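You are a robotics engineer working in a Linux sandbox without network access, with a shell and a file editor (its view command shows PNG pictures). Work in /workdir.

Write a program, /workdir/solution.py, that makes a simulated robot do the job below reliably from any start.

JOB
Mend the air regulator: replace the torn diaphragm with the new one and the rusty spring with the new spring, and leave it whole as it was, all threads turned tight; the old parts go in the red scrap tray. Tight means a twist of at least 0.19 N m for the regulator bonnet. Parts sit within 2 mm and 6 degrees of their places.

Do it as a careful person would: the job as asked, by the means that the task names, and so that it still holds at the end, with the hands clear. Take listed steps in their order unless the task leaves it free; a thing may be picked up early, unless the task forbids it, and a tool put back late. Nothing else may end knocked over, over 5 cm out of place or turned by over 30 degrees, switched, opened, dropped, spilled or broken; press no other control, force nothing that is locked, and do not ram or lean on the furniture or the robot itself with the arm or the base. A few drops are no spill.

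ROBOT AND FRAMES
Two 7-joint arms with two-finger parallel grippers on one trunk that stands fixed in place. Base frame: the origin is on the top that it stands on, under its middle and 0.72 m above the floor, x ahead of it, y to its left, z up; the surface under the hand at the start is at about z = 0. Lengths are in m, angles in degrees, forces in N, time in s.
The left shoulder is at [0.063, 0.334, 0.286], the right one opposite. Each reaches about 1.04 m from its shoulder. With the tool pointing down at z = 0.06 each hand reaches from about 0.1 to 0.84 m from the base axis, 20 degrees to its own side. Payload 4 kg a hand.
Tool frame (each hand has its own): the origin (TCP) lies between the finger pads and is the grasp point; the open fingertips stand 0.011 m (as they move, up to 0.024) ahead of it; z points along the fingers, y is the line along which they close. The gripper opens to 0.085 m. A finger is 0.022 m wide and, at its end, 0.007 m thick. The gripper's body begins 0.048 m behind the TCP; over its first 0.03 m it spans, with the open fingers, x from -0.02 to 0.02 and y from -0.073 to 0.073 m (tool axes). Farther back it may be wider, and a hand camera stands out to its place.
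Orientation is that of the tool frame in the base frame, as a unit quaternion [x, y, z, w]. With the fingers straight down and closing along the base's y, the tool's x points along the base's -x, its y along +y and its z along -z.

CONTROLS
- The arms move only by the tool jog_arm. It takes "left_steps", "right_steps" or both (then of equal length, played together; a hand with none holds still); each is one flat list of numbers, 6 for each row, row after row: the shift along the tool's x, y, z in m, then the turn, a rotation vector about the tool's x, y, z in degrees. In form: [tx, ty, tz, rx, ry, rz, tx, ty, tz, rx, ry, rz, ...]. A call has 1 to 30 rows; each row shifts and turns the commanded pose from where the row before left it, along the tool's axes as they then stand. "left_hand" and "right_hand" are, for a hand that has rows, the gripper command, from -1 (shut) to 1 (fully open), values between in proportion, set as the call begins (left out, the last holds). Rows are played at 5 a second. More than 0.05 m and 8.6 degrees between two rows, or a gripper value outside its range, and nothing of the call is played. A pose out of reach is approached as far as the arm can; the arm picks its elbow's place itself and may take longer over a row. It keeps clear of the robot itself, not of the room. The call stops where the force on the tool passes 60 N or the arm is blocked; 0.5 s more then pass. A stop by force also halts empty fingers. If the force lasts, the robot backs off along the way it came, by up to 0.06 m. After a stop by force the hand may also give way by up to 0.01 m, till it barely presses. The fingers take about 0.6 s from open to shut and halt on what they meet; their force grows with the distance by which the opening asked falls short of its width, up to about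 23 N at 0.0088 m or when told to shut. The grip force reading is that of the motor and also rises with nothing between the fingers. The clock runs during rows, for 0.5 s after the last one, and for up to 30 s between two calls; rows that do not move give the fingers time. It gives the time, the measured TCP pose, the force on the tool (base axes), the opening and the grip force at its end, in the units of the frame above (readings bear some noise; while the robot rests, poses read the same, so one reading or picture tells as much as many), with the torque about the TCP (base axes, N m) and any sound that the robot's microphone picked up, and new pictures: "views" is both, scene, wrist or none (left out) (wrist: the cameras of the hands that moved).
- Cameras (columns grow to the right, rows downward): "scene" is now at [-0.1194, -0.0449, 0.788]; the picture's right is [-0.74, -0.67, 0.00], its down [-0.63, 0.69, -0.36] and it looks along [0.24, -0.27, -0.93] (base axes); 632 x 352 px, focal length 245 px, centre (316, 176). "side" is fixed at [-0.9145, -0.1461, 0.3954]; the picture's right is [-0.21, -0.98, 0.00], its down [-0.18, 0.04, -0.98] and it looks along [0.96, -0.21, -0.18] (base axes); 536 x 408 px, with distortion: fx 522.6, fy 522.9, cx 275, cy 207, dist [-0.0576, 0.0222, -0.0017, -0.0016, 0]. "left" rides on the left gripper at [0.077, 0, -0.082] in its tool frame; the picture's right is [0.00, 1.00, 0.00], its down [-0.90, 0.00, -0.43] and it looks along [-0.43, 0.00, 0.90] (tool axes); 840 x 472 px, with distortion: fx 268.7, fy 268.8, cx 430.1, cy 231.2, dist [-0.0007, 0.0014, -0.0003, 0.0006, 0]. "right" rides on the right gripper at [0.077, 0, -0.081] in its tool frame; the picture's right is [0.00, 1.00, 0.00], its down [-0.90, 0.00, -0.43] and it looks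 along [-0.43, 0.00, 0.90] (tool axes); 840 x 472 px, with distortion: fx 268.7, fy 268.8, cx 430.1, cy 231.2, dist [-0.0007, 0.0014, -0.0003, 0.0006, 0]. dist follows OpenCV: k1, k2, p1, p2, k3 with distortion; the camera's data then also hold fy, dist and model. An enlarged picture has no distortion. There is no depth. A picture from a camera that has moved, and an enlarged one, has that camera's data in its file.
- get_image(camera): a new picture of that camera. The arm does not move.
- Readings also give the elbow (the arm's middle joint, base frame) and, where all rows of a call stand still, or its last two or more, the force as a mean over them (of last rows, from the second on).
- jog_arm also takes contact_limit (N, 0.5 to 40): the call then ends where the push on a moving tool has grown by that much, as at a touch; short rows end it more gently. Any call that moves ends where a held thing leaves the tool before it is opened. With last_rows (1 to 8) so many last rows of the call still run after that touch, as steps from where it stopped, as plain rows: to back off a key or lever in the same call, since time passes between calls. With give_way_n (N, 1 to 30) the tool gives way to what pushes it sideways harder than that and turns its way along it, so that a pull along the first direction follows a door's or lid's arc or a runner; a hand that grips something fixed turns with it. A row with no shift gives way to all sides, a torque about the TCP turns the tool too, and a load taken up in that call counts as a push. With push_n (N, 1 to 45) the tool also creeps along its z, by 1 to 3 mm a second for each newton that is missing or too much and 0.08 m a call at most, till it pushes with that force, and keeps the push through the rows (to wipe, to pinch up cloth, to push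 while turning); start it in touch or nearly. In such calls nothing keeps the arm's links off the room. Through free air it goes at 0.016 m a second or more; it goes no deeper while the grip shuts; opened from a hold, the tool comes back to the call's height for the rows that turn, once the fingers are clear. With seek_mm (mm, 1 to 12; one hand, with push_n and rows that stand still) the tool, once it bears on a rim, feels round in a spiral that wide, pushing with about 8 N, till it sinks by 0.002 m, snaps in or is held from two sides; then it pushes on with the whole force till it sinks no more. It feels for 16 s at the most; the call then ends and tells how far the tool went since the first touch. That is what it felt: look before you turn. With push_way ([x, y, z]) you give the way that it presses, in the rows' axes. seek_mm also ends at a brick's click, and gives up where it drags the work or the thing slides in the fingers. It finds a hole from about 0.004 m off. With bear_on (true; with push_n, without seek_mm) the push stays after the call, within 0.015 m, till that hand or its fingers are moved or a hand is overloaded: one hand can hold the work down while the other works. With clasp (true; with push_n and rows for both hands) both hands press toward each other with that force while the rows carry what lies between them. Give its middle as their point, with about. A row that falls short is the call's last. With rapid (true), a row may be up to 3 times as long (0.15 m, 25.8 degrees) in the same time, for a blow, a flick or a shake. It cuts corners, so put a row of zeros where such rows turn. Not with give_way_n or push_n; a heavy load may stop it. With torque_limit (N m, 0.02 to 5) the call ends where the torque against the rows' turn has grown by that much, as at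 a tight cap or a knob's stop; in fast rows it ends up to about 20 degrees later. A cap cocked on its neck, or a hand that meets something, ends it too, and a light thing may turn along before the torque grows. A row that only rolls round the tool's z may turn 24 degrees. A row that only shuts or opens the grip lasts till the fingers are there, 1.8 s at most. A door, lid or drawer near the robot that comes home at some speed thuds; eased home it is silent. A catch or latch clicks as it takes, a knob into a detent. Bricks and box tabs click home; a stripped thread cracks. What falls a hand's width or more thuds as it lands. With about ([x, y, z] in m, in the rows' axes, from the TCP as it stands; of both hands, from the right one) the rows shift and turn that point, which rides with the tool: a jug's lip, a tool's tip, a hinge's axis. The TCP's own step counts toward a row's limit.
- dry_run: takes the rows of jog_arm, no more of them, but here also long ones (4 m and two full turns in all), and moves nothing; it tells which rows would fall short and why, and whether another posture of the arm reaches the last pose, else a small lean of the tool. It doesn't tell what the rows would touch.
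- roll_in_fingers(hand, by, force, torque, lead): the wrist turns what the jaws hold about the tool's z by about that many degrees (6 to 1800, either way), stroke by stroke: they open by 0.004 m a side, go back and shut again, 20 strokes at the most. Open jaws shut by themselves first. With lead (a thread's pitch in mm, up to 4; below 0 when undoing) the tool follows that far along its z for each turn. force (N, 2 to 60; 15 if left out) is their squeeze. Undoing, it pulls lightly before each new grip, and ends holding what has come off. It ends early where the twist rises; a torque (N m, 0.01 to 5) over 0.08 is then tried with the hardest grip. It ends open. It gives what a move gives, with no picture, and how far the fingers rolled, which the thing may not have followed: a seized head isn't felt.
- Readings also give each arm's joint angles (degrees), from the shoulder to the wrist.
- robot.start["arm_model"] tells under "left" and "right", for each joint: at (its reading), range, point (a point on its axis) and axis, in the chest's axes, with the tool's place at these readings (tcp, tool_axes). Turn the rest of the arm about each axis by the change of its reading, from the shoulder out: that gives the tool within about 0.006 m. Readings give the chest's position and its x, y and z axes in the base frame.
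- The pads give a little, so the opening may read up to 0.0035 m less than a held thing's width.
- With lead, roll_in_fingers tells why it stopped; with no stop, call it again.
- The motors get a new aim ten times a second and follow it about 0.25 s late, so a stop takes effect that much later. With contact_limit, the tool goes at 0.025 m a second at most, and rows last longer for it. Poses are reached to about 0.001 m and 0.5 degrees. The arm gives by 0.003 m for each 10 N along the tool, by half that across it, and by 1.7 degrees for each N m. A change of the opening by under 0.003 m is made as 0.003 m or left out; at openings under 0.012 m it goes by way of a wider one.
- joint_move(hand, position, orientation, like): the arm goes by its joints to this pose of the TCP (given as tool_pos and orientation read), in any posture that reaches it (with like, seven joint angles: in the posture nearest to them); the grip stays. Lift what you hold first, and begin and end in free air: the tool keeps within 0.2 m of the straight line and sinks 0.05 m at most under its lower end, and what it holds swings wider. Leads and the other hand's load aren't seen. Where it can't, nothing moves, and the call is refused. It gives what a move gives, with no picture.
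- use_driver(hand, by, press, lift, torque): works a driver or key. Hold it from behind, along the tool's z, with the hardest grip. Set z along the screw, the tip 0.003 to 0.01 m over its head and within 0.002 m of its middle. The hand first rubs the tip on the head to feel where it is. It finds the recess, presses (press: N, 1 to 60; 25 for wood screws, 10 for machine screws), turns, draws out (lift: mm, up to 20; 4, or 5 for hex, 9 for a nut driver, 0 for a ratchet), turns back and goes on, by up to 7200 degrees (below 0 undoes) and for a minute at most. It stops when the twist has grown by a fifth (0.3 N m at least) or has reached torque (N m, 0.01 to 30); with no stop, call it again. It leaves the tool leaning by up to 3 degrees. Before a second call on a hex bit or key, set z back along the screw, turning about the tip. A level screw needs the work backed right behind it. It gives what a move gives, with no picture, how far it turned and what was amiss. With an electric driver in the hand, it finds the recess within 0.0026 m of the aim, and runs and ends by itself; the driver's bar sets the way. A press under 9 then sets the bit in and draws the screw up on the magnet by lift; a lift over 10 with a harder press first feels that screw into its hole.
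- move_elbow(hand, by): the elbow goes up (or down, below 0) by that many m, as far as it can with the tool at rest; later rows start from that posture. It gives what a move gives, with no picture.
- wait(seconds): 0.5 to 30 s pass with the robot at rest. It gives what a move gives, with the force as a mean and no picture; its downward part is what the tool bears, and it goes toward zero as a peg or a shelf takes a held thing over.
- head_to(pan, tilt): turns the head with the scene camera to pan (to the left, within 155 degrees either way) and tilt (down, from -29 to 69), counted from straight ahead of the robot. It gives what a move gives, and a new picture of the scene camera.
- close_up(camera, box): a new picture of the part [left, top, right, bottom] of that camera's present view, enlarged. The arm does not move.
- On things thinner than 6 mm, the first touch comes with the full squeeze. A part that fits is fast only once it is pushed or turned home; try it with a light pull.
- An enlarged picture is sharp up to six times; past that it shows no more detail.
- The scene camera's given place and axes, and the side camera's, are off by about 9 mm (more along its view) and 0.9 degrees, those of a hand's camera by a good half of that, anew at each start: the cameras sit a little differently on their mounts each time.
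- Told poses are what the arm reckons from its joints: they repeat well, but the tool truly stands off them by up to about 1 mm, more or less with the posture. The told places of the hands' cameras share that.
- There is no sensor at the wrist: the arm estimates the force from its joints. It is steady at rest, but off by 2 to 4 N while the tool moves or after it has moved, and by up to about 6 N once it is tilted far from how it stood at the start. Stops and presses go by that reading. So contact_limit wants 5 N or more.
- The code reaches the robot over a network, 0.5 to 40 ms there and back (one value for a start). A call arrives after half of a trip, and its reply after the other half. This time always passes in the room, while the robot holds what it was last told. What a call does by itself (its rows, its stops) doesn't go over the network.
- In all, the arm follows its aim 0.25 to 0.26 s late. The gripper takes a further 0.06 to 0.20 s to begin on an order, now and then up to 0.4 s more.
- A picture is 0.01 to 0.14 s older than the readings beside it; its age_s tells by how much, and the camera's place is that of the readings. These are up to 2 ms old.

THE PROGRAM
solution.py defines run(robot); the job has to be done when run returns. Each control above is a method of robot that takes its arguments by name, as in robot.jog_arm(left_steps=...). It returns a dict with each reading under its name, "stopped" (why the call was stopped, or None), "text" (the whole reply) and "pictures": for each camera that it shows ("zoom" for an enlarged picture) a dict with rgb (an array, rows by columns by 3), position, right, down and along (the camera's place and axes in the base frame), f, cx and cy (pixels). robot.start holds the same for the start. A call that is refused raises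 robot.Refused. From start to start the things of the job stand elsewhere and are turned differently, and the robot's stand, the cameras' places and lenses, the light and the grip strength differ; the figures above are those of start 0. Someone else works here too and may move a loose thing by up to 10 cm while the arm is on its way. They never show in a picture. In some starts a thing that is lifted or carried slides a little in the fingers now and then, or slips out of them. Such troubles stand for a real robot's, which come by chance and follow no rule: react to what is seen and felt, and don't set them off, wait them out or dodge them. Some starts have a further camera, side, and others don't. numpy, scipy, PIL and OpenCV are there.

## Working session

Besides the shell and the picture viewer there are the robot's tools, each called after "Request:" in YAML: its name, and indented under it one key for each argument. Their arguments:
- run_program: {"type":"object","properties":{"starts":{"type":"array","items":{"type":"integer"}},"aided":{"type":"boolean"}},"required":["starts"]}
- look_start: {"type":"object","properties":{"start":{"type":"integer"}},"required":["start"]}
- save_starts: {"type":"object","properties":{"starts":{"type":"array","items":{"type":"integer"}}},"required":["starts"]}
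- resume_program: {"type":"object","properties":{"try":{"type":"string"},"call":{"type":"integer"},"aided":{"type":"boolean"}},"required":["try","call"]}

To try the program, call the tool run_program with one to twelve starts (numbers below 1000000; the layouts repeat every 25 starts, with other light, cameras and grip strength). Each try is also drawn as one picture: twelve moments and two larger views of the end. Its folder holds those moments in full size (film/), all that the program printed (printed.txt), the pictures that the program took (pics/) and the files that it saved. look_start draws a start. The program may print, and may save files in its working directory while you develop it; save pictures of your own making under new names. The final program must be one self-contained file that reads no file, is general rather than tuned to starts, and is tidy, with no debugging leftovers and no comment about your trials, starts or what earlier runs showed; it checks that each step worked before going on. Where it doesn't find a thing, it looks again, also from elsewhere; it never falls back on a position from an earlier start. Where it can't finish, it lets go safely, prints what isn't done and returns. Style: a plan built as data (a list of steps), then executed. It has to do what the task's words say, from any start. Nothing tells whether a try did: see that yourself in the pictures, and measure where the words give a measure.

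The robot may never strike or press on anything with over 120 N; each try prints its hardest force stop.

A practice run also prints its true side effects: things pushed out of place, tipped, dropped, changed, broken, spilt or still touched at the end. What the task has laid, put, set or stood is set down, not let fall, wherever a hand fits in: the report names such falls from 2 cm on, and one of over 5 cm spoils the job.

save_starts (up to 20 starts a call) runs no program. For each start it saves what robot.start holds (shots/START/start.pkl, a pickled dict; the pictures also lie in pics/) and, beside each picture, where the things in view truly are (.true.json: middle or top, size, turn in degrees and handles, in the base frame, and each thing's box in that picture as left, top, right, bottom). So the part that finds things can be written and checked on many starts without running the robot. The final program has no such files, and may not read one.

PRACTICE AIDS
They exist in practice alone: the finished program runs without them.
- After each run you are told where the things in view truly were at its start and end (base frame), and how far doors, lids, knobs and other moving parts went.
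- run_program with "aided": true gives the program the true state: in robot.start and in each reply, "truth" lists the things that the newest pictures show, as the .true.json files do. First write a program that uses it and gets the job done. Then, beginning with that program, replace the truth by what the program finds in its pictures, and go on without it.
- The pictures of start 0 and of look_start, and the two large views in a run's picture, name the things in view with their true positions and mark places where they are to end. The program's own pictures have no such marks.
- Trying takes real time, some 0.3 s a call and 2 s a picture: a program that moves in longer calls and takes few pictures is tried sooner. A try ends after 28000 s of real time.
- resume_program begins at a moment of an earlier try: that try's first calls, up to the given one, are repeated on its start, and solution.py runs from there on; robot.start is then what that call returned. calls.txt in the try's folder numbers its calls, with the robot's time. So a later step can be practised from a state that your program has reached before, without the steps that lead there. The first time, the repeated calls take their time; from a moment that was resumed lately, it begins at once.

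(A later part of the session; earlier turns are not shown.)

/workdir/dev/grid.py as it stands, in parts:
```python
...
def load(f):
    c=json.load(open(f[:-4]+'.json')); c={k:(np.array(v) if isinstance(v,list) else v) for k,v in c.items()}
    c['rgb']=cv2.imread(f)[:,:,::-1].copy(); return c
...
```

```bash
cd /workdir && cat dev/lib0.py dev/lib1.py dev/e7.py dev/grid.py dev/mont.py
```

```text
import numpy as np, pickle, time
from scipy.spatial.transform import Rotation as Rot
np.set_printoptions(precision=4, suppress=True, linewidth=200)
def down(yaw, tilt=0.0):
    """camera side (tool x) points to azimuth yaw; tilt>0 leans the hand's body to the camera side"""
    a=np.radians(yaw); x=np.array([np.cos(a),np.sin(a),0]); z=np.array([0,0,-1.]); y=np.cross(z,x)
    return np.column_stack([x,y,z])@Rot.from_rotvec([0,-np.radians(tilt),0]).as_matrix()
class Bot:
    def __init__(s,robot):
        s.r=robot; s.last=robot.start; s.log=[]
    def pose(s,h):
        return np.array(s.last[h+'_tool_pos']), Rot.from_quat(s.last[h+'_orientation']).as_matrix()
    def call(s,name,tag='',**kw):
        r=getattr(s.r,name)(**kw)
        if 'left_tool_pos' in r: s.last=r
        h=kw.get('hand') or ('left' if 'left_steps' in kw else 'right')
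        if 'left_tool_pos' in r:
            p,R=s.pose(h)
            print(f"[{name} {tag}] t={r['time_s']} {h} p={p} z={R[:,2]} yaw={np.degrees(np.arctan2(R[1,0],R[0,0])):.1f} F={r[h+'_wrist_force']} T={r[h+'_wrist_torque']} w={r[h+'_width']} g={r[h+'_gripper_force']} q={r[h+'_joint angles']} {r.get(h+'_mean force','')} {r['stopped'] or ''}")
            extra=[l for l in r['text'].split('\n') if not l.startswith(('left_','right_','chest','head','time_s')) and 'joints allow' not in l]
            if extra: print('     ',extra)
        elif name=='dry_run': print('[dry]',tag,r['text'])
        return r
    def rows(s,p0,R0,p1,R1,step=0.04,ang=8.):
        rv=Rot.from_matrix(R0.T@R1).as_rotvec()
        n=int(max(1,np.ceil(np.linalg.norm(p1-p0)/step),np.ceil(np.degrees(np.linalg.norm(rv))/ang)))
        out=[];R=R0
        for i in range(n):
            out.append(list(R.T@(p1-p0)/n)+list(np.degrees(rv)/n)); R=R@Rot.from_rotvec(rv/n).as_matrix()
        return out
    def move(s,h,p,R=None,step=0.04,ang=8.,grip=None,tag='',still=0,**kw):
        p0,R0=s.pose(h)
        rows=s.rows(p0,R0,np.array(p,float),R0 if R is None else R,step,ang)+[[0]*6]*still
        for i in range(0,len(rows),30):
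            k=dict(kw); k[h+'_steps']=[float(v) for r in rows[i:i+30] for v in r]
            if grip is not None: k[h+'_hand']=grip
            r=s.call('jog_arm',tag,**k)
            if r['stopped']: break
        return r
    def grip(s,h,w,n=4):
        return s.call('jog_arm','grip',**{h+'_steps':[0]*6*n,h+'_hand':float(np.clip(w/0.085*2-1,-1,1))})
    def dry(s,h,p,R,tag=''):
        p0,R0=s.pose(h)
        rv=Rot.from_matrix(R0.T@R).as_rotvec()
        return s.call('dry_run',tag,**{h+'_steps':[float(v) for v in list(R0.T@(np.array(p)-p0))+list(np.degrees(rv))]})
    def zoom(s,cam,P,half,pic=None):
        pic=pic or s.r.get_image(camera=cam)['pictures'][cam]
        d=np.array(P)-pic['position']; z=d@pic['along']
        u=pic['cx']+pic['f']*(d@pic['right'])/z; v=pic['cy']+pic['f']*(d@pic['down'])/z
        H,W=pic['rgb'].shape[:2]; hv=pic['f']*half/z; hu=hv*W/H
        box=[int(max(0,u-hu)),int(max(0,v-hv)),int(min(W,u+hu)),int(min(H,v+hv))]
        return s.r.close_up(camera=cam,box=box)
    def truth(s,name,r=None):
        for t in (r or s.last).get('truth',[]):
            if t['name']==name: return t
class Bot1(Bot):
    def __init__(s,robot):
        Bot.__init__(s,robot); s.cmd={h:s.pose(h) for h in ('left','right')}
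    def jog(s,h,rows,tag='',**kw):
        rows=np.array(rows,float).reshape(-1,6); rows[:,:3]=rows[:,:3].round(4); rows[:,3:]=rows[:,3:].round(2)
        r=s.call('jog_arm',tag,**{h+'_steps':[float(v) for v in rows.ravel()]},**kw)
        assert 'out of reach' not in r['text']
        p,R=s.cmd[h]; p0=p
        for w in rows: p=p+R@w[:3]; R=R@Rot.from_rotvec(np.radians(w[3:])).as_matrix()
        s.cmd[h]=(p,R)
        if r['stopped']:
            m,Rm=s.pose(h); d=p-p0; n=np.linalg.norm(d)
            s.cmd[h]=(p0+d*((m-p0)@d)/n**2 if n>0.002 else m, R if np.abs(rows[:,3:]).max()<0.1 else Rm)
        return r
    def go(s,h,p,R=None,step=0.04,ang=8.,still=0,tag='',**kw):
        p0,R0=s.cmd[h]; p=np.array(p,float); R=R0 if R is None else R
        rv=Rot.from_matrix(R0.T@R).as_rotvec()
        n=int(max(1,np.ceil(np.linalg.norm(p-p0)/step),np.ceil(np.degrees(np.linalg.norm(rv))/ang)))
        rows=[];pc,Rc=p0,R0
        for i in range(1,n+1):
            w=np.r_[(Rc.T@(p0+(p-p0)*i/n-pc)).round(4),Rot.from_matrix(Rc.T@R0@Rot.from_rotvec(rv*i/n).as_matrix()).as_rotvec(degrees=True).round(2)]
            rows.append(w); pc=pc+Rc@w[:3]; Rc=Rc@Rot.from_rotvec(w[3:],degrees=True).as_matrix()
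        rows+= [np.zeros(6)]*still
        for i in range(0,len(rows),30):
            r=s.jog(h,rows[i:i+30],tag,**kw)
            if r['stopped']: break
        return r
    def jm(s,h,p,R,like):
        r=s.call('joint_move',hand=h,position=[float(v) for v in p],orientation=list(map(float,Rot.from_matrix(R).as_quat())),like=[float(v) for v in like]); s.cmd[h]=(np.array(p,float),R); return r
    def th(s,name):
        t=s.truth(name); print('    ',name,t and (t['centre'],t['foot_top_z'],t['yaw'],t['tilt']))
def run(robot):
    b=Bot1(robot); h='right'; R=down(0)
    P=np.array([0.12,0.185,0]); SB=np.array([0.26,0.25,0]); SU=np.array([0.26,0.16,0]); T=np.array([0.177,-0.088,0.004])
    D=np.array([0.094,0.07,0]); S=np.array([0.207,0.083,0])
    Z=lambda z:np.array([0,0,z])
    def look(P,half,tag):
        pic=robot.get_image(camera=h); b.last['truth']=pic['truth']
        r=b.zoom(h,P,half,pic['pictures'][h]); print('PIC',tag)
    def inhand(tag,dz=0.028,half=0.03):
        look(b.pose(h)[0]-Z(dz),half,'inhand '+tag)
    def op(w): return w/0.085*2-1
    def pick(name,p,ztcp,w,zlook,half):
        b.go(h,p+Z(ztcp+0.05),R,right_hand=op(w+0.014)); look(p+Z(zlook),half,name)
        b.go(h,p+Z(ztcp),step=0.01); b.grip(h,0,1); b.th(name)
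        b.go(h,p+Z(ztcp+0.03),step=0.005); b.th(name); inhand(name)
        b.go(h,p+Z(0.18))
    def put(name,p,ztcp,w,zt=None):
        b.go(h,p*[1,1,0]+Z(0.18),R); b.go(h,p+Z(ztcp+0.025),step=0.03)
        if zt: look(p+Z(zt),0.04,'target '+name)
        b.go(h,p+Z(ztcp+0.012),step=0.03)
        b.go(h,p+Z(ztcp-0.004),step=0.001,contact_limit=5); b.th(name)
        b.grip(h,w+0.008,1); b.go(h,p+Z(ztcp+0.05),step=0.01); b.th(name); b.go(h,p*[1,1,0]+Z(0.18))
    b.go(h,P+Z(0.19),down(-124),step=0.01)
    b.go(h,[0.28,0.15,0.19],down(160)); b.go(h,[0.28,0.15,0.19],R); b.go(h,SB+Z(0.19),R); inhand('bonnet',0.04,0.045)
    put('regulator bonnet',SB,0.0616,0.035)
    pick('spring button',P,0.126,0.022,0.095,0.04); put('spring button',SU,0.031,0.022)
    pick('rusty spring',P,0.1015,0.022,0.08,0.035); put('rusty spring',T+[0.02,0.03,0],0.0345,0.022)
    pick('torn diaphragm',P,0.0935,0.013,0.068,0.03); put('torn diaphragm',T+[0.0,-0.03,0],0.0305,0.013)
    b.go(h,P+Z(0.18)); b.go(h,P+Z(0.12)); look(P+Z(0.065),0.03,'neck')
    b.zoom('side',P+Z(0.06),0.07);b.zoom('side',SU+Z(0.01),0.07); b.go(h,P+Z(0.18)); b.go(h,D+Z(0.18))
    pick('new diaphragm',D,0.0305,0.013,0.005,0.03); put('new diaphragm',P,0.0935,0.013,0.07)
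    b.go(h,S+Z(0.18))
    pick('new spring',S,0.0345,0.022,0.017,0.03); put('new spring',P,0.1015,0.022,0.08)
    b.go(h,SU+Z(0.18))
    pick('spring button',SU,0.031,0.022,0.01,0.025); put('spring button',P,0.126,0.022,0.1)
    look(P+Z(0.09),0.04,'stack')
    b.go(h,SB+Z(0.18))
    pick('regulator bonnet',SB,0.056,0.035,0.04,0.05)
import json,glob,sys,numpy as np,cv2
sys.path.insert(0,'dev')
def load(f):
    c=json.load(open(f[:-4]+'.json')); c={k:(np.array(v) if isinstance(v,list) else v) for k,v in c.items()}
    c['rgb']=cv2.imread(f)[:,:,::-1].copy(); return c
def proj(c,P):
    d=np.atleast_2d(P)-c['position']; z=d@c['along']
    return np.c_[c['cx']+c['f']*(d@c['right'])/z,c['cy']+c['f']*(d@c['down'])/z]
import sys
from PIL import Image
def mont(fs,cols=2,out='/tmp/m.png',scale=1.0):
    ims=[Image.open(f).convert('RGB') for f in fs]
    ims=[i.resize((int(i.width*scale),int(i.height*scale)),Image.LANCZOS) if scale!=1 else i for i in ims]
    w=max(i.width for i in ims);h=max(i.height for i in ims)
    W=Image.new('RGB',(w*cols,h*((len(ims)+cols-1)//cols)))
    for k,i in enumerate(ims): W.paste(i,((k%cols)*w,(k//cols)*h))
    W.save(out)
if __name__=='__main__':
    mont(sys.argv[3:],int(sys.argv[1]),scale=float(sys.argv[2]))
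```

View /workdir/start0/pics/000_scene.png

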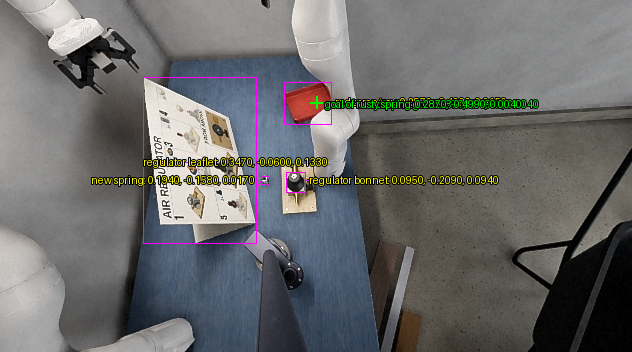

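View /workdir/start0/pics/000_side.png

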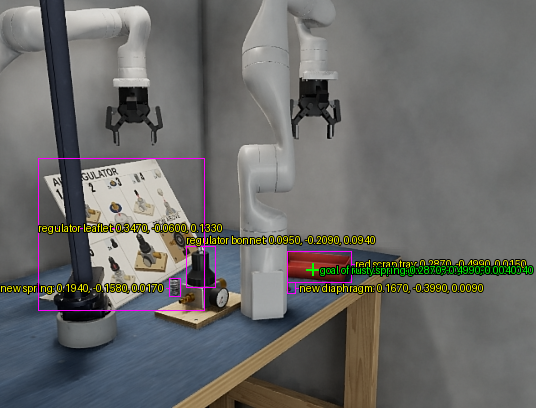

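```bash
cd /workdir && python3 - <<'E'
import json,glob,pickle
for s in range(25):
    d={}
    for f in sorted(glob.glob(f'shots/{s}/pics/*.true.json')):
        t=json.load(open(f))
        t=t if isinstance(t,list) else t.get('things',t)
        for x in t: d[x['name']]=x
    st=pickle.load(open(f'shots/{s}/start.pkl','rb'))
    def c(n):
        x=d.get(n); 
        if not x: return '   -   '
        p=x.get('centre') or x.get('top'); return f"({p[0]:.3f},{p[1]:.3f},{x.get('yaw',0):.0f})"
    print(s,'B',c('regulator bonnet'),'D',c('new diaphragm'),'S',c('new spring'),'T',c('red scrap tray'),'L',c('regulator leaflet'),st['left_tool_pos'],st['right_tool_pos'])
print(d.keys()); print(d['regulator bonnet'])
print(st.keys())
E
cat runs/012_start3/printed.txt | cut -c1-260 | head -80
```

```text
0 B (0.095,-0.209,-45) D (0.167,-0.399,-72) S (0.194,-0.158,166) T (0.287,-0.499,-28) L (0.347,-0.060,-30) [0.5386, -0.0707, 0.3141] [0.4376, -0.5363, 0.3307]
1 B (0.080,-0.085,90) D (0.172,0.010,39) S (0.239,-0.121,103) T    -    L    -    [0.5426, 0.039, 0.3333] [0.3486, -0.2997, 0.3841]
2 B (0.095,-0.209,-45) D (0.223,-0.311,133) S (0.129,-0.130,3) T (0.343,-0.444,-54) L (0.425,-0.129,-26) [0.4591, -0.0281, 0.4023] [0.3988, -0.427, 0.348]
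3 B (0.120,0.185,-90) D (0.094,0.070,48) S (0.207,0.083,-87) T (0.177,-0.088,-93) L (0.482,0.164,-85) [0.4288, 0.5756, 0.3301] [0.3711, 0.0588, 0.3305]
4 B (0.080,-0.085,90) D (0.186,0.060,-6) S (0.253,0.007,-16) T    -    L    -    [0.3586, 0.1131, 0.3772] [0.4637, -0.2841, 0.3366]
5 B (0.095,-0.209,-45) D (0.162,-0.384,127) S (0.203,-0.304,139) T (0.333,-0.420,-50) L (0.381,-0.103,-53) [0.4604, -0.0015, 0.3664] [0.3168, -0.3341, 0.4042]
6 B (0.095,-0.209,-45) D (0.164,-0.334,120) S (0.133,-0.155,180) T (0.302,-0.457,-67) L (0.341,-0.124,-52) [0.4565, -0.06, 0.3903] [0.4152, -0.47, 0.3664]
7 B (0.130,0.165,90) D (0.197,0.279,17) S (0.240,0.125,-35) T (0.209,0.469,75) L    -    [0.4373, 0.5511, 0.364] [0.374, 0.0435, 0.2859]
8 B (0.080,-0.085,90) D (0.209,-0.089,-56) S (0.166,0.041,-59) T    -    L    -    [0.4575, 0.0438, 0.4132] [0.355, -0.2918, 0.3963]
9 B (0.080,-0.185,90) D (0.225,-0.124,138) S (0.047,-0.088,-168) T    -    L    -    [0.4532, -0.0775, 0.3475] [0.4343, -0.4865, 0.3561]
10 B (0.095,-0.209,-45) D (0.055,-0.096,-113) S (0.271,-0.337,97) T (0.299,-0.492,-18) L (0.407,-0.053,-46) [0.4595, -0.0171, 0.3855] [0.3379, -0.4697, 0.3703]
11 B (0.130,-0.185,90) D (0.153,-0.029,175) S (0.218,-0.206,-24) T    -    L    -    [0.5442, -0.0009, 0.3139] [0.3906, -0.484, 0.358]
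12 B (0.030,-0.135,90) D (0.097,0.080,-110) S (0.188,-0.056,113) T    -    L    -    [0.4522, -0.0827, 0.2862] [0.3683, -0.5484, 0.3787]
13 B (0.095,-0.209,-45) D (0.198,-0.334,107) S (0.228,-0.208,26) T (0.318,-0.389,-42) L (0.377,-0.152,-46) [0.4543, -0.0707, 0.3903] [0.4152, -0.4693, 0.4017]
14 B (0.095,-0.209,-45) D (0.167,-0.324,171) S (0.036,-0.113,-140) T (0.294,-0.453,-42) L (0.310,-0.023,-50) [0.4501, -0.0912, 0.3143] [0.4257, -0.5161, 0.3299]
15 B (0.095,-0.209,-45) D (0.166,-0.339,-67) S (0.222,-0.235,-43) T (0.310,-0.399,-31) L (0.431,-0.082,-59) [0.4578, -0.0433, 0.363] [0.3612, -0.5128, 0.3502]
16 B (0.130,0.165,90) D (0.249,0.300,60) S (0.213,0.230,134) T (0.202,0.472,113) L    -    [0.4077, 0.477, 0.3751] [0.3737, 0.047, 0.3361]
17 B (0.025,-0.138,-45) D (0.163,-0.209,-40) S (0.003,-0.259,97) T (0.225,-0.369,-60) L (0.221,0.061,-33) [0.3699, -0.0691, 0.3537] [0.3772, -0.5011, 0.3286]
18 B (0.080,-0.185,90) D (0.183,-0.050,68) S (0.120,0.020,25) T    -    L    -    [0.5425, -0.035, 0.3261] [0.4345, -0.4523, 0.3953]
19 B (0.080,-0.085,90) D (0.168,0.020,-25) S (0.172,-0.057,-19) T    -    L    -    [0.5417, 0.0439, 0.3324] [0.3674, -0.2769, 0.3853]
20 B (0.080,-0.085,90) D (0.215,-0.032,-159) S (0.117,0.031,-99) T    -    L    -    [0.459, 0.0339, 0.3704] [0.3784, -0.262, 0.3436]
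21 B (0.030,-0.135,90) D (0.130,-0.066,-165) S (0.161,-0.144,-166) T    -    L    -    [0.5436, -0.013, 0.3318] [0.4049, -0.4318, 0.3555]
22 B (0.130,-0.035,90) D (0.252,0.005,-103) S (0.031,-0.110,53) T (0.162,0.161,-6) L    -    [0.3583, 0.1126, 0.3874] [0.4603, -0.2893, 0.3379]
23 B (0.095,-0.209,-45) D (0.092,-0.102,-155) S (0.234,-0.158,79) T (0.278,-0.474,-48) L (0.360,-0.075,-49) [0.4549, -0.0679, 0.4112] [0.4152, -0.6284, 0.3231]
24 B (0.095,-0.209,-45) D (0.184,-0.470,129) S (0.192,-0.113,37) T (0.374,-0.401,-58) L (0.419,-0.046,-48) [0.5412, -0.0472, 0.3132] [0.3651, -0.5291, 0.4064]
dict_keys(['new diaphragm', 'new spring', 'regulator bonnet', 'scrap', 'regulator leaflet', 'red scrap tray'])
{'name': 'regulator bonnet', 'centre': [0.095, -0.209, 0.094], 'size': [0.058, 0.058, 0.074], 'yaw': -45.0, 'tilt': 0, 'foot_top_z': [0.057, 0.131], 'box': [195, 254, 230, 302]}
dict_keys(['stopped', 'text', 'time_s', 'left_tool_pos', 'left_orientation', 'left_wrist_force', 'left_wrist_torque', 'left_width', 'left_gripper_force', 'left_joint angles', 'left_elbow', 'right_tool_pos', 'right_orientation', 'right_wrist_force', 'right_wrist_torque', 'right_width', 'right_gripper_force', 'right_joint angles', 'right_elbow', 'chest position', 'chest axes', 'head pan, tilt', 'pictures', 'arm_model'])
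[jog_arm ] t=93.8 right p=[0.1202 0.1851 0.1904] z=[ 0.0019 -0.0035 -1.    ] yaw=-123.8 F=[-0.1, 0.3, -0.7] T=[0.0, 0.2, -0.28] w=0.0344 g=23.4 q=[71.1, 36.0, -20.8, 80.7, 13.3, 65.9, 142.4]  
[jog_arm ] t=96.3 right p=[0.2799 0.1514 0.19  ] z=[ 0.0036 -0.0027 -1.    ] yaw=160.4 F=[0.0, 1.1, 0.0] T=[-0.02, 0.13, -0.02] w=0.0344 g=23.4 q=[64.4, 35.4, -1.8, 79.0, 1.4, 65.7, 94.0]  
[jog_arm ] t=100.8 right p=[0.2802 0.1514 0.1905] z=[-0.004 -0.004 -1.   ] yaw=0.3 F=[1.4, 0.8, 0.5] T=[0.05, 0.34, -0.01] w=0.0344 g=23.5 q=[87.3, 39.1, 39.4, 79.8, -25.2, 70.3, -45.3]  
[jog_arm ] t=102.0 right p=[0.2598 0.2512 0.1896] z=[-0.004 -0.004 -1.   ] yaw=0.5 F=[0.1, 0.1, -0.3] T=[0.21, 0.06, 0.08] w=0.0344 g=23.2 q=[85.8, 50.0, 36.4, 56.8, -27.5, 80.8, -55.1]  
PIC inhand bonnet
[jog_arm ] t=102.8 right p=[0.2597 0.2507 0.1799] z=[-0.004 -0.004 -1.   ] yaw=0.5 F=[0.6, -0.1, 1.1] T=[0.26, 0.14, 0.21] w=0.0344 g=23.4 q=[85.9, 50.4, 36.2, 57.9, -27.6, 79.5, -54.8]  
[jog_arm ] t=104.1 right p=[0.2602 0.2501 0.0861] z=[ 0.002 -0.002 -1.   ] yaw=0.0 F=[0.5, 1.1, -0.4] T=[-0.1, 0.21, 0.21] w=0.0344 g=23.8 q=[86.8, 55.8, 35.4, 65.7, -31.0, 67.5, -52.1]  
[jog_arm ] t=104.8 right p=[0.2591 0.2503 0.0737] z=[ 0.004 -0.002 -1.   ] yaw=0.0 F=[0.4, 0.6, -0.4] T=[0.1, 0.23, 0.08] w=0.0344 g=23.6 q=[86.8, 56.7, 34.9, 66.3, -31.3, 66.0, -51.9]  
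[jog_arm ] t=108.5 right p=[0.2602 0.2508 0.061 ] z=[ 0.004 -0.002 -1.   ] yaw=0.0 F=[0.4, 0.5, 0.9] T=[0.15, 0.14, 0.08] w=0.0344 g=23.6 q=[86.5, 57.7, 34.4, 66.5, -31.6, 64.8, -51.7]  stopped in row 16 (right hand): the force on the tool changed by as much a
      ["stopped in row 16 (right hand): the force on the tool changed by as much as was asked; the commanded pose now lies on the row's line, as far along as the tool got"]
     regulator bonnet ([0.261, 0.251, 0.037], [0.0, 0.074], 109.0, 0)
[jog_arm grip] t=109.4 right p=[0.2602 0.2508 0.0609] z=[ 0.004 -0.004 -1.   ] yaw=0.0 F=[0.4, 0.9, 0.4] T=[0.13, 0.12, 0.07] w=0.0437 g=0.1 q=[86.5, 57.7, 34.4, 66.5, -31.6, 64.8, -51.7] [0.44, 0.76, 0.43] 
[jog_arm ] t=111.1 right p=[0.2597 0.2503 0.1119] z=[ 0.004 -0.002 -1.   ] yaw=0.0 F=[0.8, 1.2, 1.2] T=[-0.07, 0.21, -0.05] w=0.0437 g=0.0 q=[86.6, 53.9, 35.2, 64.1, -29.4, 70.3, -53.3]  
     regulator bonnet ([0.261, 0.251, 0.037], [0.0, 0.074], 108.0, 0)
[jog_arm ] t=112.0 right p=[0.2603 0.251  0.1808] z=[ 0.004  0.    -1.   ] yaw=0.0 F=[1.2, 1.1, -0.1] T=[-0.01, 0.31, 0.07] w=0.0437 g=0.0 q=[85.9, 50.1, 35.8, 58.2, -27.0, 78.9, -55.6]  
[jog_arm ] t=113.3 right p=[0.1201 0.1845 0.1762] z=[ 0.006 -0.002 -1.   ] yaw=0.3 F=[0.5, 1.0, 0.5] T=[0.15, 0.29, 0.05] w=0.0364 g=0.0 q=[105.6, 38.3, 38.3, 83.9, -24.4, 66.5, -63.2]  
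PIC spring button
[jog_arm ] t=115.0 right p=[0.12   0.1841 0.1257] z=[ 0.002 -0.004 -1.   ] yaw=0.3 F=[-0.4, 0.3, 0.4] T=[0.16, 0.2, -0.04] w=0.0364 g=0.2 q=[104.3, 41.8, 35.9, 87.4, -26.7, 59.9, -61.4]  
[jog_arm grip] t=116.1 right p=[0.1196 0.1852 0.1259] z=[ 0.002 -0.004 -1.   ] yaw=0.3 F=[0.2, -0.4, 0.6] T=[0.26, 0.12, -0.01] w=0.0221 g=23.7 q=[104.3, 41.9, 35.9, 87.2, -26.7, 60.0, -61.5] [0.01, -0.15, 0.47] 
     spring button ([0.12, 0.185, 0.103], [0.095, 0.111], -90.0, 0)
[jog_arm ] t=117.8 right p=[0.1196 0.1858 0.1563] z=[ 0.002 -0.004 -1.   ] yaw=0.3 F=[1.4, 1.1, 0.0] T=[-0.02, 0.39, -0.03] w=0.0221 g=24.0 q=[105.3, 39.9, 37.9, 85.0, -25.8, 64.2, -62.2]  
     spring button ([0.12, 0.186, 0.133], [0.125, 0.141], -90.0, 0)
PIC inhand spring button
[jog_arm ] t=118.6 right p=[0.1198 0.1854 0.1807] z=[ 0.002 -0.004 -1.   ] yaw=0.3 F=[1.0, -0.3, -0.6] T=[0.33, 0.16, -0.05] w=0.0221 g=23.4 q=[105.5, 38.2, 38.4, 83.1, -24.4, 67.5, -63.3]  
[jog_arm ] t=119.9 right p=[0.2596 0.1612 0.1799] z=[ 0.    -0.004 -1.   ] yaw=0.3 F=[-0.3, 0.6, 0.1] T=[0.0, 0.18, 0.0] w=0.0221 g=23.4 q=[89.2, 39.6, 38.2, 80.6, -24.9, 68.6, -48.0]  
[jog_arm ] t=121.4 right p=[0.2605 0.1607 0.056 ] z=[ 0.004 -0.002 -1.   ] yaw=0.2 F=[-0.2, -0.1, 0.5] T=[0.05, -0.01, 0.16] w=0.0221 g=24.1 q=[87.2, 48.9, 33.7, 88.4, -31.5, 52.4, -42.8]  
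[jog_arm ] t=122.1 right p=[0.2595 0.1602 0.0433] z=[ 0.002 -0.002 -1.   ] yaw=0.1 F=[-0.1, 0.5, -0.9] T=[0.01, 0.06, 0.07] w=0.0221 g=23.7 q=[86.8, 49.9, 32.9, 89.0, -32.2, 50.8, -42.4]  
[jog_arm ] t=125.6 right p=[0.26   0.1601 0.031 ] z=[ 0.004 -0.002 -1.   ] yaw=0.2 F=[0.8, 0.9, 1.4] T=[-0.01, 0.25, 0.27] w=0.0221 g=23.4 q=[86.4, 51.1, 32.2, 89.2, -32.7, 49.5, -42.0]  stopped in row 15 (right hand): the force on the tool changed by as much 
      ["stopped in row 15 (right hand): the force on the tool changed by as much as was asked; the commanded pose now lies on the row's line, as far along as the tool got"]
     spring button ([0.261, 0.16, 0.008], [0.0, 0.016], -90.0, 0)
[jog_arm grip] t=126.5 right p=[0.26   0.1601 0.031 ] z=[ 0.004 -0.002 -1.   ] yaw=0.2 F=[0.8, 0.9, 1.0] T=[-0.02, 0.26, 0.28] w=0.0308 g=0.1 q=[86.4, 51.1, 32.2, 89.2, -32.7, 49.5, -42.0] [0.76, 0.9, 1.12] 
[jog_arm ] t=128.2 right p=[0.26   0.1609 0.0813] z=[ 0.004 -0.002 -1.   ] yaw=0.2 F=[0.3, -0.1, -0.2] T=[0.31, -0.02, -0.16] w=0.0308 g=0.1 q=[87.5, 46.6, 34.2, 87.5, -29.5, 55.2, -44.4]  
     spring button ([0.261, 0.16, 0.008], [0.0, 0.016], -90.0, 0)
[jog_arm ] t=129.3 right p=[0.2599 0.1605 0.1808] z=[ 0.004  0.    -1.   ] yaw=0.2 F=[0.4, 0.4, 0.3] T=[0.12, 0.18, -0.04] w=0.0308 g=0.0 q=[89.3, 39.3, 38.1, 81.0, -24.6, 68.2, -48.2]  
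[jog_arm ] t=130.6 right p=[0.1202 0.1855 0.1513] z=[ 0.006 -0.002 -1.   ] yaw=0.2 F=[1.0, 1.4, 0.6] T=[-0.01, 0.35, 0.06] w=0.0356 g=0.0 q=[105.5, 40.1, 37.8, 85.7, -25.8, 63.2, -62.3]  
PIC rusty spring
[jog_arm ] t=132.4 right p=[0.1197 0.1842 0.1008] z=[ 0.004 -0.004 -1.   ] yaw=0.2 F=[1.6, 1.4, 0.6] T=[-0.07, 0.35, 0.18] w=0.0356 g=0.0 q=[104.1, 43.7, 35.1, 89.1, -28.3, 56.4, -60.3]  
[jog_arm grip] t=133.5 right p=[0.1199 0.1844 0.101 ] z=[ 0.004 -0.004 -1.   ] yaw=0.2 F=[1.1, 2.1, 0.1] T=[-0.19, 0.17, 0.09] w=0.0216 g=23.6 q=[104.0, 43.8, 35.1, 89.1, -28.3, 56.4, -60.3] [1.44, 1.9, 0.37] 
     rusty spring ([0.119, 0.185, 0.084], [0.067, 0.101], -90.0, 0)
[jog_arm ] t=135.2 right p=[0.1196 0.1854 0.1315] z=[ 0.004 -0.002 -1.   ] yaw=0.2 F=[0.8, -0.2, -1.2] T=[0.09, 0.15, -0.07] w=0.0216 g=23.6 q=[104.5, 41.4, 36.1, 87.1, -26.3, 60.3, -61.8]  
     rusty spring ([0.12, 0.185, 0.114], [0.097, 0.131], -90.0, 0)
PIC inhand rusty spring
[jog_arm ] t=136.2 right p=[0.1198 0.1849 0.18  ] z=[ 0.002 -0.004 -1.   ] yaw=0.2 F=[0.5, 0.8, -0.2] T=[0.04, 0.22, 0.01] w=0.0216 g=24.0 q=[105.6, 38.1, 38.5, 83.3, -24.4, 67.2, -63.4]  
[jog_arm ] t=138.1 right p=[ 0.1976 -0.0579  0.1811] z=[ 0.002  0.    -1.   ] yaw=0.2 F=[1.9, 0.2, 1.3] T=[0.09, 0.54, 0.04] w=0.0216 g=24.0 q=[102.4, 11.4, 46.2, 123.4, -10.7, 49.1, -49.5]  
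[jog_arm ] t=139.4 right p=[ 0.1977 -0.0582  0.0641] z=[ 0.006 -0.004 -1.   ] yaw=0.2 F=[1.2, 1.2, 1.8] T=[-0.05, 0.39, 0.2] w=0.0216 g=23.5 q=[87.7, 28.3, 32.5, 132.4, -33.2, 27.1, -28.0]  
[jog_arm ] t=140.1 right p=[ 0.198  -0.058   0.0512] z=[ 0.004 -0.004 -1.   ] yaw=0.2 F=[-0.2, 1.5, 0.4] T=[-0.15, 0.06, 0.04] w=0.0216 g=23.9 q=[85.3, 30.2, 29.6, 132.8, -35.8, 24.6, -25.7]  
[jog_arm ] t=143.8 right p=[ 0.1977 -0.0577  0.0381] z=[ 0.004 -0.004 -1.   ] yaw=0.2 F=[-0.4, 0.1, 1.3] T=[0.19, 0.15, 0.19] w=0.0216 g=24.1 q=[82.9, 32.1, 26.3, 133.3, -38.5, 21.8, -23.5]  stopped in row 16 (right hand): the force on the tool changed by as m
      ["stopped in row 16 (right hand): the force on the tool changed by as much as was asked; the commanded pose now lies on the row's line, as far along as the tool got"]
     rusty spring ([0.197, -0.058, 0.021], [0.004, 0.038], -90.0, 0)
[jog_arm grip] t=144.7 right p=[ 0.1977 -0.0578  0.0381] z=[ 0.004 -0.004 -1.   ] yaw=0.2 F=[-0.3, 0.4, 1.0] T=[0.19, 0.16, 0.2] w=0.0305 g=0.1 q=[82.8, 32.1, 26.3, 133.3, -38.5, 21.7, -23.5] [-0.38, 0.35, 0.97] 
[jog_arm ] t=146.4 right p=[ 0.1984 -0.0581  0.0888] z=[ 0.004 -0.002 -1.   ] yaw=0.2 F=[0.7, 1.2, 0.1] T=[-0.17, 0.25, -0.17] w=0.0305 g=0.0 q=[91.2, 24.6, 36.7, 131.0, -27.7, 31.7, -32.9]  
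     rusty spring ([0.197, -0.058, 0.021], [0.004, 0.038], -90.0, 0)
[jog_arm ] t=147.5 right p=[ 0.1977 -0.0581  0.1808] z=[ 0.004  0.    -1.   ] yaw=0.2 F=[0.8, 0.4, 0.3] T=[0.2, 0.14, -0.02] w=0.0305 g=0.1 q=[102.3, 11.4, 46.0, 123.6, -10.7, 48.8, -49.6]  
[jog_arm ] t=149.6 right p=[0.1189 0.1856 0.1424] z=[ 0.004 -0.002 -1.   ] yaw=0.2 F=[-0.8, 0.9, -0.3] T=[0.1, -0.07, 0.05] w=0.0263 g=0.1 q=[105.1, 40.6, 37.0, 86.4, -26.1, 61.9, -62.2]  
PIC torn diaphragm
[jog_arm ] t=151.3 right p=[0.1205 0.1852 0.0922] z=[ 0.004  0.    -1.   ] yaw=0.2 F=[0.3, 1.0, 1.2] T=[-0.04, 0.08, 0.1] w=0.0263 g=0.1 q=[104.2, 44.7, 35.5, 89.6, -29.5, 55.4, -59.3]  
[jog_arm grip] t=152.2 right p=[0.1199 0.1846 0.0924] z=[ 0.004  0.    -1.   ] yaw=0.1 F=[1.3, 1.8, 0.0] T=[-0.06, 0.22, 0.04] w=0.014 g=24.0 q=[104.3, 44.6, 35.5, 89.7, -29.5, 55.3, -59.4] [0.92, 1.6, 0.33] 
     torn diaphragm ([0.12, 0.185, 0.072], [0.063, 0.081], -90.0, 0)
[jog_arm ] t=153.9 right p=[0.1197 0.1852 0.123 ] z=[ 0.004  0.    -1.   ] yaw=0.2 F=[2.1, 2.1, 1.2] T=[-0.24, 0.45, -0.02] w=0.014 g=24.0 q=[104.8, 42.1, 36.6, 87.8, -27.5, 59.2, -60.9]  
     torn diaphragm ([0.12, 0.185, 0.103], [0.094, 0.112], -90.0, 0)
PIC inhand torn diaphragm
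[jog_arm ] t=154.8 right p=[0.1199 0.185  0.1798] z=[ 0.006  0.    -1.   ] yaw=0.2 F=[0.4, 0.7, -0.4] T=[-0.05, 0.29, -0.01] w=0.014 g=23.9 q=[105.5, 37.9, 38.0, 83.6, -24.1, 66.7, -63.7]  
[jog_arm ] t=157.1 right p=[ 0.1774 -0.1178  0.1796] z=[ 0.004 -0.004 -1.   ] yaw=0.3 F=[-0.3, 2.5, -0.6] T=[-0.22, 0.13, 0.18] w=0.014 g=23.8 q=[106.6, 1.4, 47.2, 132.8, -1.0, 46.4, -58.3]  
[jog_arm ] t=158.6 right p=[ 0.1779 -0.1183  0.0596] z=[ 0.004 -0.004 -1.   ] yaw=0.2 F=[1.6, 1.5, 0.4] T=[-0.12, 0.47, 0.1] w=0.014 g=24.4 q=[83.9, 24.4, 29.8, 143.5, -38.3, 18.9, -19.4]  
[jog_arm ] t=159.3 right p=[ 0.178  -0.1185  0.0466] z=[ 0.004 -0.004 -1.   ] yaw=0.2 F=[0.4, 0.6, 1.1] T=[0.16, 0.21, 0.1] w=0.014 g=24.0 q=[79.3, 26.8, 24.1, 144.0, -42.8, 15.3, -15.6]  
[jog_arm ] t=163.3 right p=[ 0.1781 -0.1177  0.033 ] z=[ 0.004 -0.004 -1.   ] yaw=0.2 F=[1.0, 0.9, 1.0] T=[0.03, 0.46, 0.12] w=0.014 g=23.4 q=[74.0, 29.3, 17.2, 144.3, -47.1, 11.0, -12.1]  stopped in row 17 (right hand): the force on the tool changed by as muc
      ["stopped in row 17 (right hand): the force on the tool changed by as much as was asked; the commanded pose now lies on the row's line, as far along as the tool got"]
     torn diaphragm ([0.178, -0.118, 0.013], [0.004, 0.022], -90.0, 0)
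[jog_arm grip] t=164.8 right p=[ 0.1781 -0.1177  0.033 ] z=[ 0.004 -0.004 -1.   ] yaw=0.2 F=[1.5, 1.0, 0.2] T=[-0.02, 0.47, 0.12] w=0.0207 g=0.0 q=[74.0, 29.3, 17.2, 144.3, -47.1, 11.0, -12.1] [1.39, 0.99, 0.25] 
[jog_arm ] t=166.5 right p=[ 0.1777 -0.1182  0.0844] z=[ 0.004 -0.002 -1.   ] yaw=0.2 F=[0.9, 1.2, 0.6] T=[-0.11, 0.31, -0.06] w=0.0207 g=0.0 q=[91.2, 19.9, 38.2, 141.9, -29.4, 25.0, -27.5]  
     torn diaphragm ([0.178, -0.118, 0.013], [0.004, 0.022], -90.0, 0)
[jog_arm ] t=167.6 right p=[ 0.1781 -0.1176  0.1801] z=[ 0.004  0.    -1.   ] yaw=0.3 F=[1.2, 1.2, -0.1] T=[-0.06, 0.2, 0.0] w=0.0207 g=0.1 q=[109.8, 1.1, 50.8, 132.8, -1.0, 46.3, -58.1]  
[jog_arm ] t=169.8 right p=[0.1198 0.1854 0.1788] z=[ 0.004 -0.004 -1.   ] yaw=0.2 F=[2.0, -0.5, -0.4] T=[0.15, 0.34, 0.08] w=0.0207 g=0.0 q=[106.8, 38.8, 40.7, 83.3, -26.0, 67.7, -62.1]  
[jog_arm ] t=170.7 right p=[0.1202 0.1849 0.1181] z=[ 0.002 -0.004 -1.   ] yaw=0.2 F=[2.0, 0.9, 0.7] T=[-0.09, 0.49, 0.23] w=0.0207 g=0.0 q=[105.3, 42.9, 37.7, 87.9, -28.8, 59.4, -59.9]  
PIC neck
[jog_arm ] t=171.8 right p=[0.1204 0.1852 0.1794] z=[ 0.004 -0.002 -1.   ] yaw=0.2 F=[0.4, 1.2, 0.6] T=[-0.05, 0.31, 0.04] w=0.0207 g=0.0 q=[106.8, 38.7, 40.9, 83.5, -26.1, 67.6, -62.0]  
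[jog_arm ] t=172.9 right p=[0.0945 0.07   0.1795] z=[ 0.002  0.002 -1.   ] yaw=0.2 F=[0.5, 1.9, 1.7] T=[-0.12, 0.23, 0.02] w=0.0207 g=0.2 q=[116.2, 24.4, 43.0, 107.4, -19.9, 55.7, -64.2]  
[jog_arm ] t=174.0 right p=[0.0944 0.0705 0.0795] z=[ 0.004 -0.006 -1.   ] yaw=0.2 F=[0.9, 0.9, 0.4] T=[0.07, 0.17, 0.07] w=0.0269 g=0.2 q=[110.2, 35.0, 36.0, 113.7, -30.4, 41.2, -55.3]  
PIC new diaphragm
[jog_arm ] t=175.8 right p=[0.0948 0.0698 0.0296] z=[ 0.004 -0.006 -1.   ] yaw=0.2 F=[2.0, 0.9, 1.5] T=[0.11, 0.56, 0.07] w=0.0269 g=0.0 q=[106.7, 40.7, 31.2, 115.7, -36.9, 33.9, -49.8]  
```

```bash
cd /workdir && ls runs/012_start3/pics/*.png | xargs -n1 basename | tr '\n' ' '; python3 dev/mont.py 3 0.6 $(ls runs/012_start3/pics/*zoom*.png | head -12)
```

```text
080_right.png 081_zoom.png 091_right.png 092_zoom.png 097_right.png 098_zoom.png 110_right.png 111_zoom.png 116_right.png 117_zoom.png 128_right.png 129_zoom.png 134_right.png 135_zoom.png 147_right.png 148_zoom.png 149_side.png 150_zoom.png 151_side.png 152_zoom.png 157_right.png 158_zoom.png 162_right.png 163_zoom.png 167_right.png 169_zoom.png 177_right.png 178_zoom.png 183_right.png 184_zoom.png 188_right.png 189_zoom.png 198_right.png 199_zoom.png 203_right.png 204_zoom.png 209_right.png 210_zoom.png 216_right.png 217_zoom.png 221_right.png 222_zoom.png 226_right.png 227_zoom.png 
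```

View /tmp/m.png

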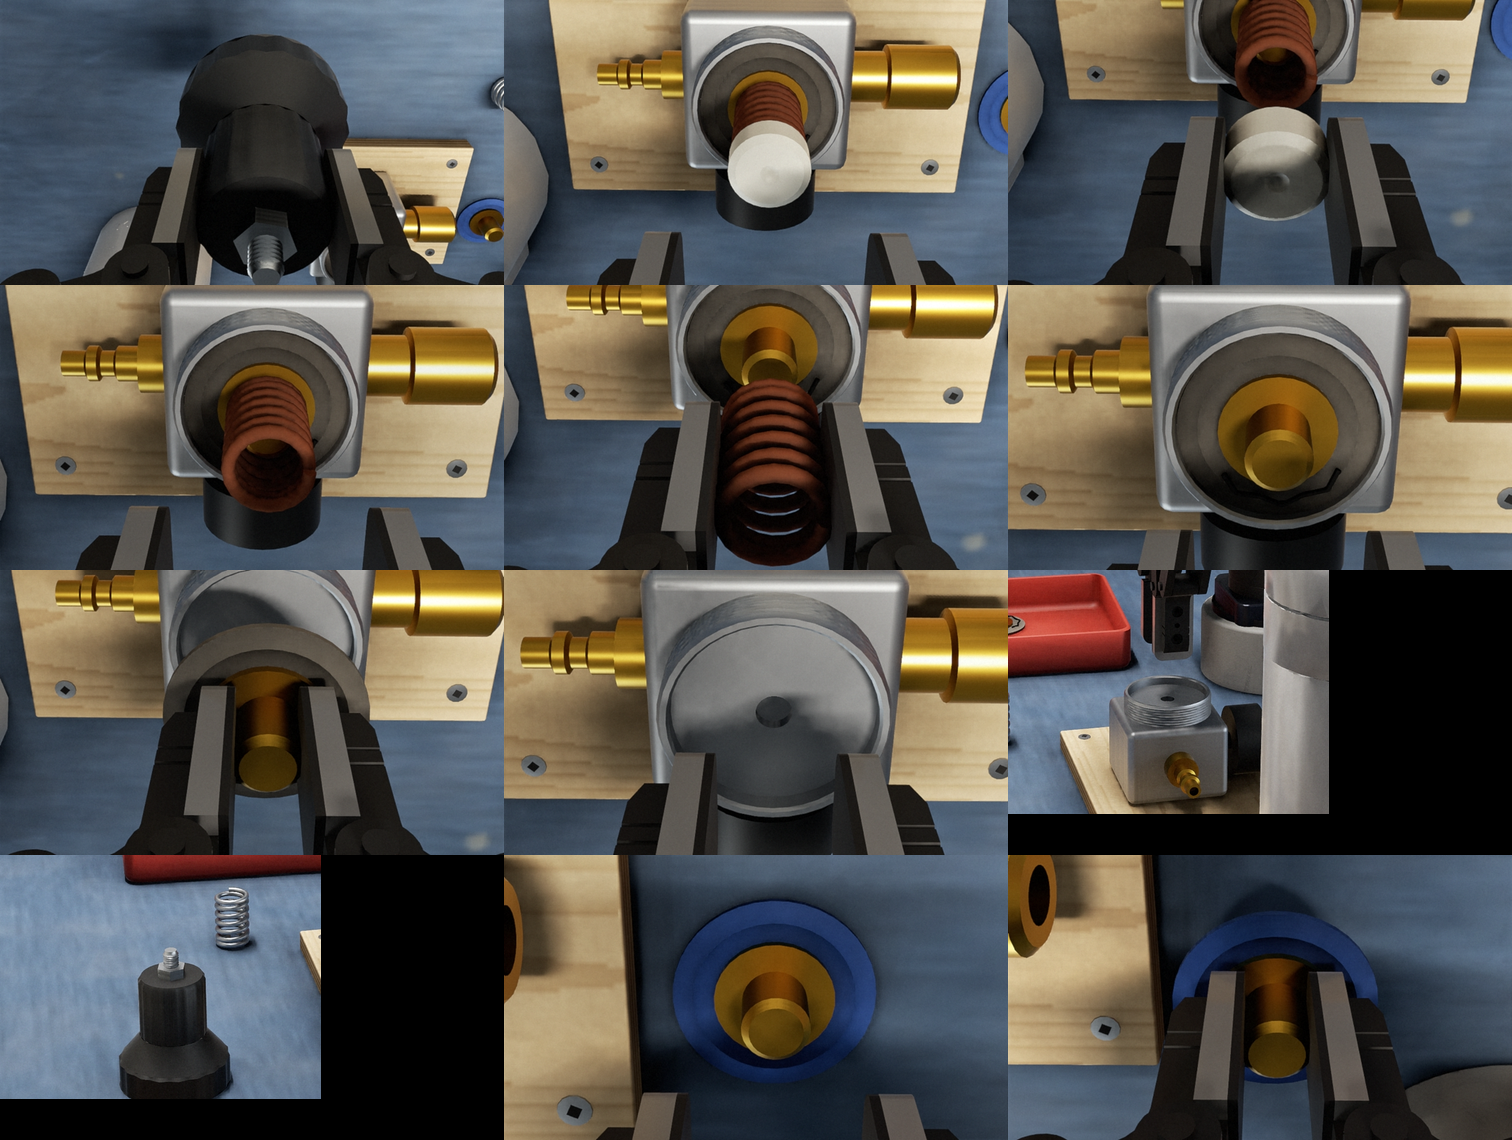

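```bash
cd /workdir && grep -h -A1 -n "joint_move" runs/*/printed.txt | cut -c1-330 | head -40; cat dev/e8.py; cat runs/014_start7/calls.txt | cut -c1-150 | tail -15
```

```text
1:[joint_move ] t=10.6 right p=[0.2903 0.0599 0.1202] z=[ 0.002 -0.004 -1.   ] yaw=0.0 F=[1.1, 0.9, 0.3] T=[0.05, 0.18, -0.06] w=0.0851 g=0.1 q=[51.7, 32.7, -11.3, 100.5, 8.4, 47.8, -66.9]  
2-real 9.380165815353394
def run(robot):
    b=Bot1(robot); h='right'
    c=robot.start['pictures']['side']; a=np.degrees(np.arctan2(c['right'][1],c['right'][0])); print(a,c['along'])
    P=np.array([0.42,0.0,0.26])
    b.go(h,P,down(90)); b.go(h,P,down(a-90)); 
    b.zoom('side',P+[0,0,0.1],0.16)
    b.grip(h,0.03,1); b.zoom('side',P+[0,0,0.03],0.08)
    b.go(h,P,down(a)); b.zoom('side',P+[0,0,0.1],0.16); b.zoom('side',P+[0,0,0.03],0.08)
    t=time.time()
    r=b.call('move_elbow',hand=h,by=0.3); print(time.time()-t, r['right_elbow'])
    b.zoom('side',[0,0,0.06],0.1)
    b.zoom('scene',[0,0,0.06],0.1)
3 7.1 s get_image
4 7.1 s close_up
5 8.6 s jog_arm
6 8.6 s get_image
7 8.6 s close_up
8 11.6 s jog_arm
9 11.6 s get_image
10 11.6 s close_up
11 11.6 s get_image
12 11.6 s close_up
13 12.8 s move_elbow
14 12.8 s get_image
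15 12.8 s close_up
16 12.8 s get_image
17 12.8 s close_up
```

```bash
cd /workdir && python3 - <<'E'
import json,glob,pickle,collections
sz=collections.defaultdict(set)
for s in range(25):
    for f in sorted(glob.glob(f'shots/{s}/pics/*.true.json')):
        t=json.load(open(f))
        for x in t: sz[x['name']].add(tuple(x['size']))
for k,v in sz.items(): print(k,v)
st=pickle.load(open(f'shots/0/start.pkl','rb'))
print(st['arm_model']['left']['range'])
print({k:(v if not hasattr(v,'shape') or v.size<10 else v.shape) for k,v in st['pictures']['left'].items()})
for s in range(0,25,4):
    st=pickle.load(open(f'shots/{s}/start.pkl','rb')); p=st['pictures']['left']; print(s,p['f'],p.get('fy'),p['cx'],p['cy'],p.get('dist'),p['rgb'].shape, st['pictures']['scene']['f'], st['pictures']['scene']['rgb'].shape)
E
cat runs/012_start3/pics/148_zoom.json; echo; cat runs/012_start3/pics/147_right.json
```

```text
{"position": [0.1981, 0.1857, 0.1988], "right": [0.0034, -1.0, 0.0055], "down": [-0.9034, -0.0008, 0.429], "along": [-0.429, -0.0064, -0.9034], "f": 1213.2, "cx": 425.1, "cy": 136.4, "age_s": 0.054}
{"position": [0.1981, 0.1858, 0.1988], "right": [0.0033, -1.0, 0.0055], "down": [-0.9034, -0.0007, 0.429], "along": [-0.429, -0.0064, -0.9033], "f": 268.7, "cx": 430.1, "cy": 231.2, "fy": 268.8, "dist": [-0.0007, 0.0014, -0.0003, 0.0006, 0], "model": "radial", "age_s": 0.034}Traceback (most recent call last):
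  File "<stdin>", line 6, in <module>
TypeError: string indices must be integers, not 'str'
```

```bash
cd /workdir && python3 - <<'E'
import json,glob,pickle,collections
sz=collections.defaultdict(set)
for s in range(25):
    for f in sorted(glob.glob(f'shots/{s}/pics/*.true.json')):
        t=json.load(open(f))
        t=t if isinstance(t,list) else t.get('things',t)
        for x in t: sz[x['name']].add(tuple(x['size']))
for k,v in sz.items(): print(k,v)
st=pickle.load(open(f'shots/0/start.pkl','rb'))
print(st['arm_model']['left']['range'])
print({k:(v if not hasattr(v,'shape') or v.size<10 else v.shape) for k,v in st['pictures']['left'].items()})
for s in range(0,25,4):
    st=pickle.load(open(f'shots/{s}/start.pkl','rb')); p=st['pictures']['left']; print(s,p['f'],p.get('fy'),p['cx'],p['cy'],p.get('dist'),p['rgb'].shape, st['pictures']['scene']['f'], st['pictures']['scene']['rgb'].shape)
E
grep -l joint_move runs/*/printed.txt; head -5 $(grep -l joint_move runs/*/printed.txt) | cut -c1-300
```

```text
new diaphragm {(0.044, 0.044, 0.018)}
new spring {(0.022, 0.022, 0.034)}
regulator bonnet {(0.058, 0.058, 0.074)}
scrap {(0.124, 0.164)}
regulator leaflet {(0.42, 0.193, 0.265)}
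red scrap tray {(0.13, 0.17, 0.03)}
[[-175.0, 175.0], [-126.0, 126.0], [-175.0, 175.0], [2.0, 145.0], [-175.0, 175.0], [-117.0, 117.0], [-175.0, 175.0]]
{'position': array([ 0.461 , -0.0706,  0.3954]), 'right': array([-8.e-04,  1.e+00, -2.e-04]), 'down': array([9.028e-01, 8.000e-04, 4.301e-01]), 'along': array([ 4.301e-01,  2.000e-04, -9.028e-01]), 'f': 268.7, 'cx': 430.1, 'cy': 231.2, 'fy': 268.8, 'dist': array([-0.0007,  0.0014, -0.0003,  0.0006,  0.    ]), 'model': 'radial', 'age_s': 0.035, 'rgb': (472, 840, 3)}
0 268.7 268.8 430.1 231.2 [-0.0007  0.0014 -0.0003  0.0006  0.    ] (472, 840, 3) 244.7 (352, 632, 3)
4 268.7 268.8 430.1 231.2 [-0.0007  0.0014 -0.0003  0.0006  0.    ] (472, 840, 3) 216.1 (352, 632, 3)
8 268.7 268.8 430.1 231.2 [-0.0007  0.0014 -0.0003  0.0006  0.    ] (472, 840, 3) 250.7 (352, 632, 3)
12 268.7 268.8 430.1 231.2 [-0.0007  0.0014 -0.0003  0.0006  0.    ] (472, 840, 3) 232.7 (352, 632, 3)
16 268.7 268.8 430.1 231.2 [-0.0007  0.0014 -0.0003  0.0006  0.    ] (472, 840, 3) 261.8 (352, 632, 3)
20 268.7 268.8 430.1 231.2 [-0.0007  0.0014 -0.0003  0.0006  0.    ] (472, 840, 3) 233.5 (352, 632, 3)
24 268.7 268.8 430.1 231.2 [-0.0007  0.0014 -0.0003  0.0006  0.    ] (472, 840, 3) 273.3 (352, 632, 3)
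runs/010_start3/printed.txt
[joint_move ] t=10.6 right p=[0.2903 0.0599 0.1202] z=[ 0.002 -0.004 -1.   ] yaw=0.0 F=[1.1, 0.9, 0.3] T=[0.05, 0.18, -0.06] w=0.0851 g=0.1 q=[51.7, 32.7, -11.3, 100.5, 8.4, 47.8, -66.9]  
real 9.380165815353394
z+5 [289.6  59.9 114.6] [ 0.11 -0.11] 0.0 [-0.2, 0.3, 0.6]  11.3
30x.04mm [289.6  59.7 114.8] [ 0.   -0.11] 0.0 [-0.3, 0.4, 0.6]  17.8
30x.06mm [289.7  59.8 111.8] [ 0.   -0.23] 0.0 [0.1, 1.9, 1.2]  24.3
```

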